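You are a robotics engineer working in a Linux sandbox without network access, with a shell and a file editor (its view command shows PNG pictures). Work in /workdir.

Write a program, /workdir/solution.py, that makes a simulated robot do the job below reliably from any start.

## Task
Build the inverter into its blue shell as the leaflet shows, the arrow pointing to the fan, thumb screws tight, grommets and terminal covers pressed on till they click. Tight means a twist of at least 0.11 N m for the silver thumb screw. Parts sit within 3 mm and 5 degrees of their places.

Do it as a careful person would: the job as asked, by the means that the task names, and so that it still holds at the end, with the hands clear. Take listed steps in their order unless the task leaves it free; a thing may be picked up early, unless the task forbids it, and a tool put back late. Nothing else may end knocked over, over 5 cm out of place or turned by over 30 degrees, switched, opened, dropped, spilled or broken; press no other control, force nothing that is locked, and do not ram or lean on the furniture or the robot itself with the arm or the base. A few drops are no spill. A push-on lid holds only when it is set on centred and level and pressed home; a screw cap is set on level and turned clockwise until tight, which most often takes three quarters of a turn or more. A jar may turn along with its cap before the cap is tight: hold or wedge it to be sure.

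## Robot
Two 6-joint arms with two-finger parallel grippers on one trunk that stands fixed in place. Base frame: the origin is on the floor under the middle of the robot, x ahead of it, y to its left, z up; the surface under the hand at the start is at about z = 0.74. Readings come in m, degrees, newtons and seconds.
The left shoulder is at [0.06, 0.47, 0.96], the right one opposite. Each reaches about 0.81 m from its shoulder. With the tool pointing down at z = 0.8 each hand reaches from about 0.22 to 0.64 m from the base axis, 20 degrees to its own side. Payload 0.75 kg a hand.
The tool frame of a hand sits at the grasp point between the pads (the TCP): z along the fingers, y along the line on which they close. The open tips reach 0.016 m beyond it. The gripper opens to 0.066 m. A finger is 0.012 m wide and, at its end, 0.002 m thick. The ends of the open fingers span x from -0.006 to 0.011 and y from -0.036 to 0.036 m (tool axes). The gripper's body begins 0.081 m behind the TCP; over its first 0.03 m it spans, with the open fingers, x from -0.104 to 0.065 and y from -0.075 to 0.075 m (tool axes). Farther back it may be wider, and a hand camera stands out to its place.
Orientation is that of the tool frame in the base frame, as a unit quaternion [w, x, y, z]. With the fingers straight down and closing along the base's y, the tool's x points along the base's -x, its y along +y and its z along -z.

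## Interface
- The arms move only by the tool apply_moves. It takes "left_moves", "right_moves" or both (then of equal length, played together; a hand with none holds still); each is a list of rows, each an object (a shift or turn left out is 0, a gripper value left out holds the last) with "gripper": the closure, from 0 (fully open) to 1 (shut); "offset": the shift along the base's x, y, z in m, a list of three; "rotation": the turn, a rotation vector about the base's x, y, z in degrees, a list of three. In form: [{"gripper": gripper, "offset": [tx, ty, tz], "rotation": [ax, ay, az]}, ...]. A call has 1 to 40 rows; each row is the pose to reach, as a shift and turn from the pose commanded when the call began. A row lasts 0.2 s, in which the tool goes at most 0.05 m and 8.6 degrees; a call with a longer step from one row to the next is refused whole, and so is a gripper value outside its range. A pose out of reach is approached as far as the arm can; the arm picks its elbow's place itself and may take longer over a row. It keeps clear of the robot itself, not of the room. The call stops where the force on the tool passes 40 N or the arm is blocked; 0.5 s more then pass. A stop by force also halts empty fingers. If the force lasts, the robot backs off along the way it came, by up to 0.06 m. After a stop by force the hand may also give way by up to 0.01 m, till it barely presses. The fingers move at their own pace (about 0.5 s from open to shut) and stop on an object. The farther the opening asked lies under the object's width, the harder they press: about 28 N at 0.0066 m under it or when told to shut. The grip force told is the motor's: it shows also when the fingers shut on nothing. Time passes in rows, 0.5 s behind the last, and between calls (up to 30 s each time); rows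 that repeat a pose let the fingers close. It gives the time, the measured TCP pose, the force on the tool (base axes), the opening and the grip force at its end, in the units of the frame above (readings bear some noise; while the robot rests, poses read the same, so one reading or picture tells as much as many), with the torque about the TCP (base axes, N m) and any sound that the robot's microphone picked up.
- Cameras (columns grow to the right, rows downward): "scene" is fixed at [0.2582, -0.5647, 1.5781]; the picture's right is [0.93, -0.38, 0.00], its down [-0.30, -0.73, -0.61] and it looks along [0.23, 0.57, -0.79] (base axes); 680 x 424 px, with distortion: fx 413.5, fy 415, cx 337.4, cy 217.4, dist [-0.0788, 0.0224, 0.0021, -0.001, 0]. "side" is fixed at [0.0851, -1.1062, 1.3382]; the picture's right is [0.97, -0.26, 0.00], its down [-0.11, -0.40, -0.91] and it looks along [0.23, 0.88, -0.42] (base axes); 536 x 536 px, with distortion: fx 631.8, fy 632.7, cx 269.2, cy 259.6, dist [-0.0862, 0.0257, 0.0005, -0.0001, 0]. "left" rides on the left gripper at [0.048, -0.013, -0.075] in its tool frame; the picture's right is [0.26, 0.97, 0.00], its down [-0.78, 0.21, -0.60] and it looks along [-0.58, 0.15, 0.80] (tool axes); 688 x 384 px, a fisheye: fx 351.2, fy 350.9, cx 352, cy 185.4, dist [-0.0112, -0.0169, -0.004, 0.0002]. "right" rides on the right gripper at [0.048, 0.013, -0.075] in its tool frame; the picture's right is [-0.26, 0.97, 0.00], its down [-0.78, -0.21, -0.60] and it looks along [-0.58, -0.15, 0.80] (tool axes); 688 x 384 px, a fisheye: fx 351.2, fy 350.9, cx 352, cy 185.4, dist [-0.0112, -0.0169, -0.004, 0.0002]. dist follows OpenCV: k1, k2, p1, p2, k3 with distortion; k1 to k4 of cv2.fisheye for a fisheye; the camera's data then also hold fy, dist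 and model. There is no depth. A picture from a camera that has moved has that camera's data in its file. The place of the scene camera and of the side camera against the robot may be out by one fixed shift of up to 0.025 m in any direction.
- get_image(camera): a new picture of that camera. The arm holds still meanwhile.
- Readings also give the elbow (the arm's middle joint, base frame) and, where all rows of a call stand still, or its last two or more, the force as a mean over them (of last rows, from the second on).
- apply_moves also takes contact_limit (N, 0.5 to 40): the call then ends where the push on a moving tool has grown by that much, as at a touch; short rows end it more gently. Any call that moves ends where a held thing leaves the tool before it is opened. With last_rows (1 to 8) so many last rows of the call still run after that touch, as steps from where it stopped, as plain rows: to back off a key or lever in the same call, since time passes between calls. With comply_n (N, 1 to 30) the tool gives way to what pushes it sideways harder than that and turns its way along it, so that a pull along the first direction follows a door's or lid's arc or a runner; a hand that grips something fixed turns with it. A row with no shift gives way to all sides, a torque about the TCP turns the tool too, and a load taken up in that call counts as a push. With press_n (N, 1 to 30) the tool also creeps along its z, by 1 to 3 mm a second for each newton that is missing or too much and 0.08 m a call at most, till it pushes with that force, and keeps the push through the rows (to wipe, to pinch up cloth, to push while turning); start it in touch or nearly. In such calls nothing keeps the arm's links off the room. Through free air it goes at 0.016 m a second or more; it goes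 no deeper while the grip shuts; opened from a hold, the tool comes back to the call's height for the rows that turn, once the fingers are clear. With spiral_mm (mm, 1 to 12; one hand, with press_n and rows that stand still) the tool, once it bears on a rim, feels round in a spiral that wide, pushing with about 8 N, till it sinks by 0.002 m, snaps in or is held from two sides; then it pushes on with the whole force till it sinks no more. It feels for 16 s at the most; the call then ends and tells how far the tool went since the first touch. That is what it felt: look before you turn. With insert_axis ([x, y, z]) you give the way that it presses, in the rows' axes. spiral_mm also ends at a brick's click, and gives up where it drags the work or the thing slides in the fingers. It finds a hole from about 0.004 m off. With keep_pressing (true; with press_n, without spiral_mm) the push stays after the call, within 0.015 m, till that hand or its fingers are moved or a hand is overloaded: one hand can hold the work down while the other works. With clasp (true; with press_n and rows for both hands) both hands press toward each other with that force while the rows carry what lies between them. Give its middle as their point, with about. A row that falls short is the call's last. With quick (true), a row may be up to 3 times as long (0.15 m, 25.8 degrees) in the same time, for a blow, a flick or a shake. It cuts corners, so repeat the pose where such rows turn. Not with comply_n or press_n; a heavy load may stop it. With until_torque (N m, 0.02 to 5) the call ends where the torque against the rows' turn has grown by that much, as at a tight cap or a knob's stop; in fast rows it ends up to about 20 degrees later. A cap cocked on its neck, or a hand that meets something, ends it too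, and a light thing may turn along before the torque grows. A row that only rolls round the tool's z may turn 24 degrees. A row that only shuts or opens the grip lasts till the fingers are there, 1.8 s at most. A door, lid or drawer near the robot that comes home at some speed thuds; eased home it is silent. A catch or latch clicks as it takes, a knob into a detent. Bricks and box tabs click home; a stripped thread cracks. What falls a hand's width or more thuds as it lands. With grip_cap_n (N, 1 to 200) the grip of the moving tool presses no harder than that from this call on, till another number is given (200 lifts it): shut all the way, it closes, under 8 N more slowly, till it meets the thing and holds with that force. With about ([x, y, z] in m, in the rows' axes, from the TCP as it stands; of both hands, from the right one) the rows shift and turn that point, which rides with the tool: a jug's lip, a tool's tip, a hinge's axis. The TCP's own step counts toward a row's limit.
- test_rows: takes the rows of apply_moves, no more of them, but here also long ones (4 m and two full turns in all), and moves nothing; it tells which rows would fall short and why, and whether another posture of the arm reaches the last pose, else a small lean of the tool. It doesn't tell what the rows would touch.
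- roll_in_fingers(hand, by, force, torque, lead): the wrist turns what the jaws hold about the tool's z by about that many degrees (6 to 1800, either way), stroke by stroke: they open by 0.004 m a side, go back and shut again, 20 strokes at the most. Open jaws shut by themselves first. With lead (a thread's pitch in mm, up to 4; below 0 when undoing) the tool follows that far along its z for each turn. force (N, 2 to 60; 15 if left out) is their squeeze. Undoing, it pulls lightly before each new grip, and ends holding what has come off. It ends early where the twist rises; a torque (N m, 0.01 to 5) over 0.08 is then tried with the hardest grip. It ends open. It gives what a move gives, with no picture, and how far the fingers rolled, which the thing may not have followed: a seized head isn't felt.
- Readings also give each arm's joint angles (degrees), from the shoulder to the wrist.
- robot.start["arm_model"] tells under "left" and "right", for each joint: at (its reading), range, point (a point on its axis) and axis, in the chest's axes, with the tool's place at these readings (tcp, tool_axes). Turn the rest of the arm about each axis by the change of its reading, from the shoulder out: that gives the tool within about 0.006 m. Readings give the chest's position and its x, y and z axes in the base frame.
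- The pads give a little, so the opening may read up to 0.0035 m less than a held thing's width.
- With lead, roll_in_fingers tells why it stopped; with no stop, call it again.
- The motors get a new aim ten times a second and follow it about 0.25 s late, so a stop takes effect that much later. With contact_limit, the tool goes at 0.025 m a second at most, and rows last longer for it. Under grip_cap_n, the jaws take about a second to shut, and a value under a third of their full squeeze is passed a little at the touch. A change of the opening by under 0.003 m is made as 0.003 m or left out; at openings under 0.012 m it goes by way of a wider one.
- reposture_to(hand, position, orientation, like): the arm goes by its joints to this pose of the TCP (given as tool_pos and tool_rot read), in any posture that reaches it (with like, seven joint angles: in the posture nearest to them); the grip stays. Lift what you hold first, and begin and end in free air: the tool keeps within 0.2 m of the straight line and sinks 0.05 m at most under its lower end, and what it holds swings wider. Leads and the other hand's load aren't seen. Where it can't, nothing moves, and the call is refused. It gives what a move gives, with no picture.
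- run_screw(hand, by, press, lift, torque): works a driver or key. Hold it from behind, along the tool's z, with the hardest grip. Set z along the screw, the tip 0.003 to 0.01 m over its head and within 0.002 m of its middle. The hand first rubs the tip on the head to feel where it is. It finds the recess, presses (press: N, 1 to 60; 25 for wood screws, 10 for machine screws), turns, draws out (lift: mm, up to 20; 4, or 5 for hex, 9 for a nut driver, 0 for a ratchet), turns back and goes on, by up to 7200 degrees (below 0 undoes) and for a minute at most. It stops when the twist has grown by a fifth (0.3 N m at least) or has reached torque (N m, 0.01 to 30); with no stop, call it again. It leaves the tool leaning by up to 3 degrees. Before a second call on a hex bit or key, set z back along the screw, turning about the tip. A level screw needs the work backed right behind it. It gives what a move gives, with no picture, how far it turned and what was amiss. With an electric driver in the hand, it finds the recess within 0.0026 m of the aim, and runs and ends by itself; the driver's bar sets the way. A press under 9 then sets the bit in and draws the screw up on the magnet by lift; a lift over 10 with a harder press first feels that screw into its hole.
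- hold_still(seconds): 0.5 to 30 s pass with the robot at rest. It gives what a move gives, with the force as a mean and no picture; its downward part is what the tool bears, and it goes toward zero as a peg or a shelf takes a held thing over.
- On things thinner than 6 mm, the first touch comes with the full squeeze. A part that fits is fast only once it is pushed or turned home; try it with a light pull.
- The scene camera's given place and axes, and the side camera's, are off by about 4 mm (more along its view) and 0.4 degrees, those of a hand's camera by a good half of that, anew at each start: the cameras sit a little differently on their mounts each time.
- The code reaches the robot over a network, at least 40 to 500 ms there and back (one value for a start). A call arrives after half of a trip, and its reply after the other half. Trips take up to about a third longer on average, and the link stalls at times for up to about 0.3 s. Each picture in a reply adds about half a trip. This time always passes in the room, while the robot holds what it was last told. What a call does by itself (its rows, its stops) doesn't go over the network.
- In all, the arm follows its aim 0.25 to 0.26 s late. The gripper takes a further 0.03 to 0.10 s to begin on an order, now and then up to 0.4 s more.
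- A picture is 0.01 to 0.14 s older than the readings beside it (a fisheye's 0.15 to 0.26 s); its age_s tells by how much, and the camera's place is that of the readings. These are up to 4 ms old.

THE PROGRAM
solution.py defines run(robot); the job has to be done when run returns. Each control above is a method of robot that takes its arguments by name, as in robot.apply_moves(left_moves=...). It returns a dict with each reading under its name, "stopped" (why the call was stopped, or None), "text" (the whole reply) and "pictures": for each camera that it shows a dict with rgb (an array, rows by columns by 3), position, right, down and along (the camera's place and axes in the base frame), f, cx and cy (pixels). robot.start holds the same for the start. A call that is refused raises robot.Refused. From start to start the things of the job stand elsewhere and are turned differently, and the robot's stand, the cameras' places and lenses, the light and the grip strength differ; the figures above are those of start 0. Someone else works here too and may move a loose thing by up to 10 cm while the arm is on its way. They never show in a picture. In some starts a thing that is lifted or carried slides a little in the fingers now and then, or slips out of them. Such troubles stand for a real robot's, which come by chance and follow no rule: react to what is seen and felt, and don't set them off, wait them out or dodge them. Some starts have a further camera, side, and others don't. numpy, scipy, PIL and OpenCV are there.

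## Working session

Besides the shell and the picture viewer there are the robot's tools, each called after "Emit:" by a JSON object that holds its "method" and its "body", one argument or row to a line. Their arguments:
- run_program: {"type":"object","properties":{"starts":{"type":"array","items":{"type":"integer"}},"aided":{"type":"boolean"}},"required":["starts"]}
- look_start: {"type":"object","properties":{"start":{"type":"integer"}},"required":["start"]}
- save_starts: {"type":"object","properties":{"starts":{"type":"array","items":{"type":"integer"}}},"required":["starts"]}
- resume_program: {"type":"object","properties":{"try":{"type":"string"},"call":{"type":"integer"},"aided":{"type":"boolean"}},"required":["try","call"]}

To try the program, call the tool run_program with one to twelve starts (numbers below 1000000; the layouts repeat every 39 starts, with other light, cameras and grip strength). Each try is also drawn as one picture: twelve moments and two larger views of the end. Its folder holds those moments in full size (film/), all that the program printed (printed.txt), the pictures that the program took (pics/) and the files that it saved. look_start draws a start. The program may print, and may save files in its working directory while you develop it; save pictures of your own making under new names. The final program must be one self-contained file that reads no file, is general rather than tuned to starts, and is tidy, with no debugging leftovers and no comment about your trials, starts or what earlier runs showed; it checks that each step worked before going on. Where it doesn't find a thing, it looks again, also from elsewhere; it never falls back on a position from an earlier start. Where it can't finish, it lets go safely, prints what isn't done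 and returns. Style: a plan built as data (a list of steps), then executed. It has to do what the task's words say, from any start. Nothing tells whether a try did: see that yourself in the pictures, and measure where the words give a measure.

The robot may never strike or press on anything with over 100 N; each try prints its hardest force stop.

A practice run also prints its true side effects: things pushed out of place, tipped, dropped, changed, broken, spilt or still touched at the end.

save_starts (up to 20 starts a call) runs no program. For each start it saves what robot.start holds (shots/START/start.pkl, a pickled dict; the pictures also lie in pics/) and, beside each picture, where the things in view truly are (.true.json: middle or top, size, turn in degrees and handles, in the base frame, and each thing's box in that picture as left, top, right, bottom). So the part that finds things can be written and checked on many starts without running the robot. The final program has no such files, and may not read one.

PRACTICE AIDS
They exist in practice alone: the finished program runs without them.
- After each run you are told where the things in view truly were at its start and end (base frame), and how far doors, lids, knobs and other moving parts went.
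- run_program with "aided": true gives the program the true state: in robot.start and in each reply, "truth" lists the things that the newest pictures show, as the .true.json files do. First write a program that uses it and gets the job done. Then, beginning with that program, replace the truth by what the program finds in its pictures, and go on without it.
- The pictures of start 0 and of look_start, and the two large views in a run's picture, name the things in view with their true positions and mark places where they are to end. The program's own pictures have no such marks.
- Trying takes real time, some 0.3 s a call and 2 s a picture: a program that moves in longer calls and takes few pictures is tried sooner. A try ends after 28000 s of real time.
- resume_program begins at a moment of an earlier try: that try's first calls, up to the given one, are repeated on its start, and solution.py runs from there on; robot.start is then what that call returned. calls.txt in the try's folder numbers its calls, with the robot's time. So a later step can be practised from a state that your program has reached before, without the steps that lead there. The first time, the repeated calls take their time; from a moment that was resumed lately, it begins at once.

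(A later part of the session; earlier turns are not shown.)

```bash
cd /workdir && cat exp/e1.py exp/e3.py; ls runs | tr '\n' ' '; grep -l grommet runs/01[1-3]*/log.txt | head; sed -n 1,60p $(grep -l 'click' runs/01[1-3]*/log.txt | tail -1) | cut -c1-220
```

```text
def run(robot):
    cell,P=setup(robot); shell=P['lower'][0]; L,R=cell.arms
    holes=[shift(a*.07,b*.061,.0085+.0043) for a,b in CORNERS]
    G=pinches((0,0,0),Y,15,3,(0,15,-15,30,-30),spare=10)[:5]
    for n in range(4):
        ways=[(best_way(cell,g,G,spins(g.pose,18),[T for h in holes for T in spins(shell.pose@h,12)]),g) for g in P['grommet']]
        ways=[w for w in ways if w[0]]
        if not ways: break
        way,g=min(ways,key=lambda w:w[0].cost); a=way.arm; P['grommet'].remove(g)
        seat=inv(shell.pose)@way.place.pose; holes=[h for h in holes if norm((h-seat)[:3,3])>.01]
        note('grommet',n,a.side,round(way.cost,2),way.pick.q.round(),way.place.q.round())
        spin=pick(cell,g,way); state(a,'picked'); say('  inhand',twist(way.grasp.T@g.T@spin)*SIX)
        off=[(0,0),(0,0),(1.5,0),(0,-2)][n]
        def goal(h): return shell.pose@shift(off[0]*MM,off[1]*MM,h)@seat@inv(g.T@spin)
        tip=apply(g.T,(0,0,-.0127))
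        def where(): return (apply(inv(shell.pose)@a.tool.pose,tip)-seat[:3,3])*1e3+[0,0,12.7]
        cell.travel(a,a.joints_for(goal(.035),way.place.q)); cell.observe(a); say('  at',where())
        a.glide(goal(.011)); say('  at',where()); cell.observe(a); say('  at',where()); say('  settled',settle(a,goal(.0105),tip,.5),where()); cell.observe(a); say('  at',where())
        if n==0:
            for h in (.008,.006,.004,.002,0):
                a.glide(goal(h),pace=.001,free=False); state(a,f'h={h} {where()}')
            cell.observe(a); base=a.aim
            for F in (5,10,15,20,25,30):
                a.play([base+a.yielding(-F*Z,tip)]*2); state(a,f'F={F} {where()}')
            cell.observe(a); a.play([base]*2)
        else:
            a.read(robot.apply_moves(**{a.side+'_moves':[{}]*3},press_n=20,spiral_mm=3,insert_axis=[0,0,-1])); a.lose_aim(); state(a,f'spiral {where()}'); cell.observe(a); say('  at',where())
        let_go(cell,a,way.grasp.opening,.04*Z,shell); cell.observe(a); say('  result',twist(inv(seat)@g.T@spin)*SIX)
import pickle
def run(robot):
    cell=Cell(robot); log=[]
    for a in cell.arms: a.swing_to(a.joints_for(pointing(a,(0.33,-0.43*a.chain.sense,0.98)),EASY))
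    a=cell.arms[0]; q0=a.joints_for(pointing(a,[.42,.08,.90],10,0),EASY)
    def rec(tag): log.append(dict(tag=tag,q=a.q.copy(),aim=a.aim.copy(),t=a.reply['time'],f=a.force))
    def line(d,n,tail=0,**k): a.play([a.aim+d*(i+1)/n for i in range(n)]+[a.aim+d]*tail,**k)
    d=np.array([1,1,-1,1,-1,1.])
    for step,n in ((.001,4),(.003,4),(.006,4),(.012,4),(.025,4),(.05,4),(.003,24),(.006,24),(.012,24)):
        a.swing_to(q0-d*6); line(d*4,4); rec('start')
        for i in range(10): line(d*step*n,n); rec(f'{step}x{n}')
    pickle.dump(log,open('log.pkl','wb'))
003_start0 004_start0 005_start0 006_start0 006_start1 006_start2 007_start15 007_start22 007_start8 008_start15 008_start8 009_start16 009_start8 010_start0 010_start15 010_start8 011_start27 011_start9 012_start19 012_start21 012_start28 013_start19 014_start12 014_start27 014_start30 014_start9 015_start27 016_start27 017_start27 018_start27 019_start27 020_start27 021_start27 022_start27 023_start27 024_start27 025_start27 026_start27 027_start0 027_start1 027_start10 027_start14 027_start16 027_start17 027_start19 027_start29 027_start30 027_start37 027_start4 027_start7 runs/011_start27/log.txt
runs/011_start9/log.txt
runs/012_start19/log.txt
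runs/012_start21/log.txt
runs/012_start28/log.txt
```

```bash
cd /workdir && sed -n 8,62p runs/011_start27/log.txt | cut -c1-200; grep -h -A3 'spiral' runs/011_start9/log.txt | cut -c1-200 | head -20
```

```text
  spiral [ 0.79 -0.32  5.8 ] t=152.2 tip=[351.37  38.96 758.18] F=[ 3.7 -9.9 10.8] gap=13.4 grip=33.4 q-aim=[ 0.07  1.56  0.35  0.   -0.13  0.02] bias=[ 0.07 -0.09  0.12  0.   -0.13  0.02]
 o22 l lower:0.52/1.9 strip:1.00/2.0 upper:0.74/2.3 board:0.46/1.7 grommet:0.87/1.9 | grommet:0.02(51)
  at [-0.19  1.26  5.65]
 o23 l lower:0.66/2.5 strip:0.99/2.6 upper:0.73/2.8 board:0.42/2.5 grommet:0.85/2.8 | screw:0.00(21) grommet:0.08(98)
```

```bash
cd /workdir && grep -v '^ o' runs/011_start27/log.txt | cut -c1-150 | head -50; grep -v '^ o' runs/012_start19/log.txt | cut -c1-150 | head -40
```

```text
== calib
== calib
== liner left 0.24 [  9.  29. 107.   5.  43. -81.] [ 42.  43.  76.   5.  60. -53.]
  picked t=54.6 tip=[456.97 398.04 787.34] F=[ 1.1 -0.2 -5.4] gap=0.0 grip=32.5 q-aim=[ 0.    2.37  0.41 -0.08 -0.02  0.08] bias=[ 0.29 -0.09 -0.15  0
  inhand [-0.13  0.17 -1.55  1.51 -0.57 -0.07]
  hover [-3.42 -0.9  71.64  5.78  0.56 -0.26]
  glided [-2.41 -0.69 15.66  5.65  0.54 -0.26]
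  seen [-2.57 -0.32 16.03  5.74  0.46 -0.27]
  settled [ 0.21 -0.21 -2.11] [-0.2  -0.41 17.66  6.3  -0.34  0.01]
  seen [-0.21 -0.1  17.51  6.4  -0.4   0.04] sd [1.23 0.22 0.47 0.93 0.7  0.33]
  [-0.07  0.87  7.51  6.45 -0.33 -0.18] t=74.4 tip=[431.85 122.47 756.03] F=[-6.1  7.1  2.5] gap=0.0 grip=32.3 q-aim=[-0.    0.16  1.01  0.23 -0.13 -0
  result [0. 0. 0. 0. 0. 0.]
== board left 0.18 [  6.  10. 143.  10.  42.   4.] [  50.   36.   91.  -11.   43. -123.]
  picked t=97.8 tip=[248.34 434.15 799.24] F=[ -0.2   0.6 -10.8] gap=43.4 grip=33.3 q-aim=[-0.07  1.75  0.77 -0.12 -0.65  0.09] bias=[-0.03 -0.05  0.0
  inhand [ 0.    0.4   0.96 -0.18  0.    0.  ]
  hover [ 2.09  3.21 64.82 -0.03 -0.98  0.21]
  glided [ 1.53 -0.15 30.37  0.05 -0.36  0.11]
  seen [ 1.82  0.11 30.53 -0.05 -0.41  0.21]
  settled [ 0.52 -0.57  1.53] [ 0.54  0.55 28.47  0.27  0.23 -0.27]
  seen [ 0.38  0.49 28.47  0.21  0.26 -0.25] sd [0.21 0.18 0.29 0.15 0.16 0.1 ]
  h=0.009 [ 0.42  0.48  7.23  0.05 -0.13 -0.05] t=120.5 tip=[405.17 101.64 781.17] F=[ 0.3  0.9 -0.3] gap=43.4 grip=33.7 q-aim=[-0.16  0.64  0.04  0.2
  h=0.004 [0.56 0.69 3.37 0.04 0.05 0.15] t=123.0 tip=[405.06 101.89 777.39] F=[-0.1 -1.2  4.4] gap=43.4 grip=32.3 q-aim=[-0.06  0.4   0.2   0.11  0.0
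  h=0.001 [-0.33 -0.08  2.94 -0.13  0.13  0.13] t=125.4 tip=[405.69 101.   777.  ] F=[-6.3  5.6  6.6] gap=43.4 grip=33.0 q-aim=[0.01 0.19 0.95 0.06 0.
  h=-0.002 [-0.52 -0.36  3.08 -0.18  0.14  0.13] t=128.0 tip=[405.92 100.81 777.15] F=[-8.9  8.2 10.2] gap=43.4 grip=32.8 q-aim=[ 0.11 -0.15  0.86  0.
  result [-2.84 -2.27  1.83 -0.4   0.53 -0.42]
pad [-0.77 -0.05  0.64]
NO WAY pad
== shell left 0.76 [ 38.  44.  80.  22.  47. -66.] [ 36.  54.  61.  12.  51. -26.]
  picked t=160.0 tip=[437.79  97.52 779.26] F=[  1.8  -1.7 -14.3] gap=2.6 grip=32.7 q-aim=[-0.08  4.31  0.67 -0.08 -0.12 -0.47] bias=[ 0.06  0.05 -0.0
  inhand [ 1.04 -0.35 -4.12 -0.58  1.47  0.26] level [ 0.    0.   23.52  0.81  0.47 -0.  ]
  [ 5.91 -2.13 24.66 -0.26 -1.06 -0.25] t=164.2 tip=[519.72  89.09 780.85] F=[-13.5   9.   -5.8] gap=2.6 grip=32.6 q-aim=[ 0.18  1.18  1.28 -0.34 -0.4
  [-5.91 -8.15 12.39 -1.2   1.42  0.12] t=168.1 tip=[530.42  82.95 770.52] F=[-6.1  7.8 10.1] gap=2.6 grip=32.9 q-aim=[-0.4  -0.58 -0.23 -0.87  0.52 -
  result [-6.15 -4.82 10.86  0.54  5.09 -1.78]
```

```bash
cd /workdir && grep -h '!!' runs/0[12]*/log.txt | cut -c1-260 | sed 's/^ *!! [0-9.]* //' | sort | uniq -c | sort -rn | head -12; grep -v '^ o' runs/019_start27/log.txt | cut -c1-175 | sed -n 18,64p; grep -v '^ o' runs/026_start27/log.txt | cut -c1-170 | head -30
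```

```text
     24 stops so far: 1, the hardest at 40 N
      5 stops so far: 2, the hardest at 40 N
      5 fingers rolled: 0.0 | strokes: 0 | stopped: the jaws are shut, and hold nothing
      1 the left tool went since the first touch: [0.0001, -0.0003, -0.002]
      1 stops so far: 2, the hardest at 40 N | stopped in row 1 (left hand): the force on the tool passed its limit at 40 N (the readings are from after the stop); the commanded pose is now the measured one
      1 stops so far: 1, the hardest at 40 N | stopped in row 1 (left hand): the force on the tool passed its limit at 40 N (the readings are from after the stop); the commanded pose is now the measured one
      1 stopped: the force on the tool changed by as much as was asked; the commanded pose is now the measured one | fingers rolled: 0.0 | strokes: 0
      1 stopped in row 3 (left hand): the held thing left the tool; the commanded pose is now the measured one
      1 heard: snap
      1 fingers rolled: 381.0 | strokes: 4
      1 fingers rolled: 100.0 | strokes: 2 | stopped: the grip shut on nothing
== calib
== turn left [50. 50. 56. -1. 75. 60.]
  settle n=1 left=0.94 [-0.16 -0.03  0.47 -0.28  0.02  0.1 ]
    ([0.416, 0.045, 0.803], -64.0, 0)
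13.2 33.0
0 59.0 0.62/0.14 [-7.5  8.4  0. ] 13.2 [-0.14 -0.35 -4.73] ([0.416, 0.044, 0.803], -65.0, 0) ([0.386, -0.059, 0.769], 95.0, 0)
1 56.9 0.56/0.12 [ 6.7 -7.3  3.6] 13.2 [-0.11 -0.09 -4.87] ([0.416, 0.044, 0.803], -65.0, 0) ([0.386, -0.059, 0.769], 94.0, 0)
2 54.9 0.51/0.14 [-10.1  12.3   0.4] 13.2 [ 0.25 -0.56 -3.5 ] ([0.416, 0.044, 0.804], -66.0, 0) ([0.386, -0.059, 0.77], 94.0, 0)
3 52.9 0.60/0.14 [-2.9  3.5 -0.1] 13.2 [ 0.17  0.49 -4.69] ([0.417, 0.044, 0.803], -67.0, 0) ([0.387, -0.059, 0.769], 94.0, 0)
4 51.0 0.63/0.18 [-6.8  7.7  0. ] 13.2 [-0.14 -0.14 -4.71] ([0.416, 0.044, 0.803], -69.0, 0) ([0.386, -0.059, 0.769], 94.0, 0)
5 48.7 0.40/0.16 [-3.3  3.  -0.4] 13.4 [-0.08 -0.02 -4.72] ([0.416, 0.044, 0.803], -70.0, 0) ([0.386, -0.059, 0.769], 94.0, 0)
6 47.2 0.86/0.15 [-6.1  7.4  0.3] 13.4 [-0.08 -0.05 -4.59] ([0.416, 0.044, 0.803], -71.0, 0) ([0.386, -0.059, 0.769], 94.0, 0)
7 45.4 1.04/0.14 [-5.4  7.5 -1.1] 13.2 [-0.03 -0.11 -4.5 ] ([0.416, 0.044, 0.803], -72.0, 0) ([0.386, -0.059, 0.769], 94.0, 0)
8 43.1 0.71/0.16 [-8.4  8.5  0.7] 13.4 [ 0.01 -0.13 -4.46] ([0.416, 0.044, 0.803], -73.0, 0) ([0.386, -0.059, 0.769], 94.0, 0)
9 41.1 0.77/0.14 [-6.8  7.8 -0.2] 13.4 [-0.02 -0.26 -4.44] ([0.416, 0.045, 0.803], -74.0, 0) ([0.386, -0.059, 0.769], 94.0, 0)
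10 38.8 0.44/0.13 [-2.7  3.5  0.2] 13.4 [ 0.04 -0.13 -4.4 ] ([0.416, 0.045, 0.803], -75.0, 0) ([0.386, -0.059, 0.769], 94.0, 0)
11 37.0 0.63/0.18 [-7.3  8.4  1. ] 13.4 [-0.2  -0.61 -4.34] ([0.415, 0.045, 0.803], -76.0, 0) ([0.386, -0.059, 0.769], 95.0, 0)
12 34.7 0.36/0.10 [ 6.3 -8.6  2.9] 13.4 [ 0.19 -0.12 -4.4 ] ([0.416, 0.045, 0.803], -77.0, 0) ([0.386, -0.059, 0.769], 95.0, 0)
13 33.2 0.85/0.17 [-4.   5.6 -1.1] 13.4 [ 0.   -0.51 -4.22] ([0.415, 0.045, 0.803], -77.0, 0) ([0.386, -0.059, 0.769], 95.0, 0)
released ([0.415, 0.045, 0.803], -77.0, 0)
== turn left [50. 51. 55. -1. 75.  0.]
  settle n=3 left=1.10 [-0.55  0.47 -0.18  0.05  0.73  0.02]
    ([0.415, 0.045, 0.803], -77.0, 0)
13.4 32.7
0 -0.9 1.02/0.12 [ 5.6 -5.9  1.2] 13.4 [ 2.98  1.44 -5.7 ] ([0.415, 0.045, 0.803], -77.0, 0) ([0.386, -0.059, 0.769], 95.0, 0)
1 -3.7 0.23/0.07 [-3.   2.8 -0.6] 13.4 [ 2.71  1.17 -5.93] ([0.415, 0.045, 0.803], -78.0, 0) ([0.386, -0.059, 0.769], 95.0, 0)
2 -5.2 0.67/0.14 [-0.3 -0.3 -0.6] 13.4 [ 2.87  1.09 -5.87] ([0.415, 0.045, 0.803], -78.0, 0) ([0.386, -0.059, 0.769], 95.0, 0)
3 -7.7 0.22/0.05 [ 5.4 -6.4  0.2] 13.2 [ 3.28  0.95 -5.84] ([0.415, 0.045, 0.803], -78.0, 0) ([0.386, -0.059, 0.769], 95.0, 0)
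4 -9.6 0.33/0.06 [-0.6 -0.9  0.6] 13.4 [ 3.44  1.09 -5.78] ([0.415, 0.045, 0.803], -78.0, 0) ([0.386, -0.059, 0.769], 95.0, 0)
5 -11.2 0.72/0.08 [-0.4 -0.2  0.3] 13.2 [ 3.44  1.04 -5.82] ([0.415, 0.045, 0.803], -78.0, 0) ([0.386, -0.059, 0.769], 95.0, 0)
```

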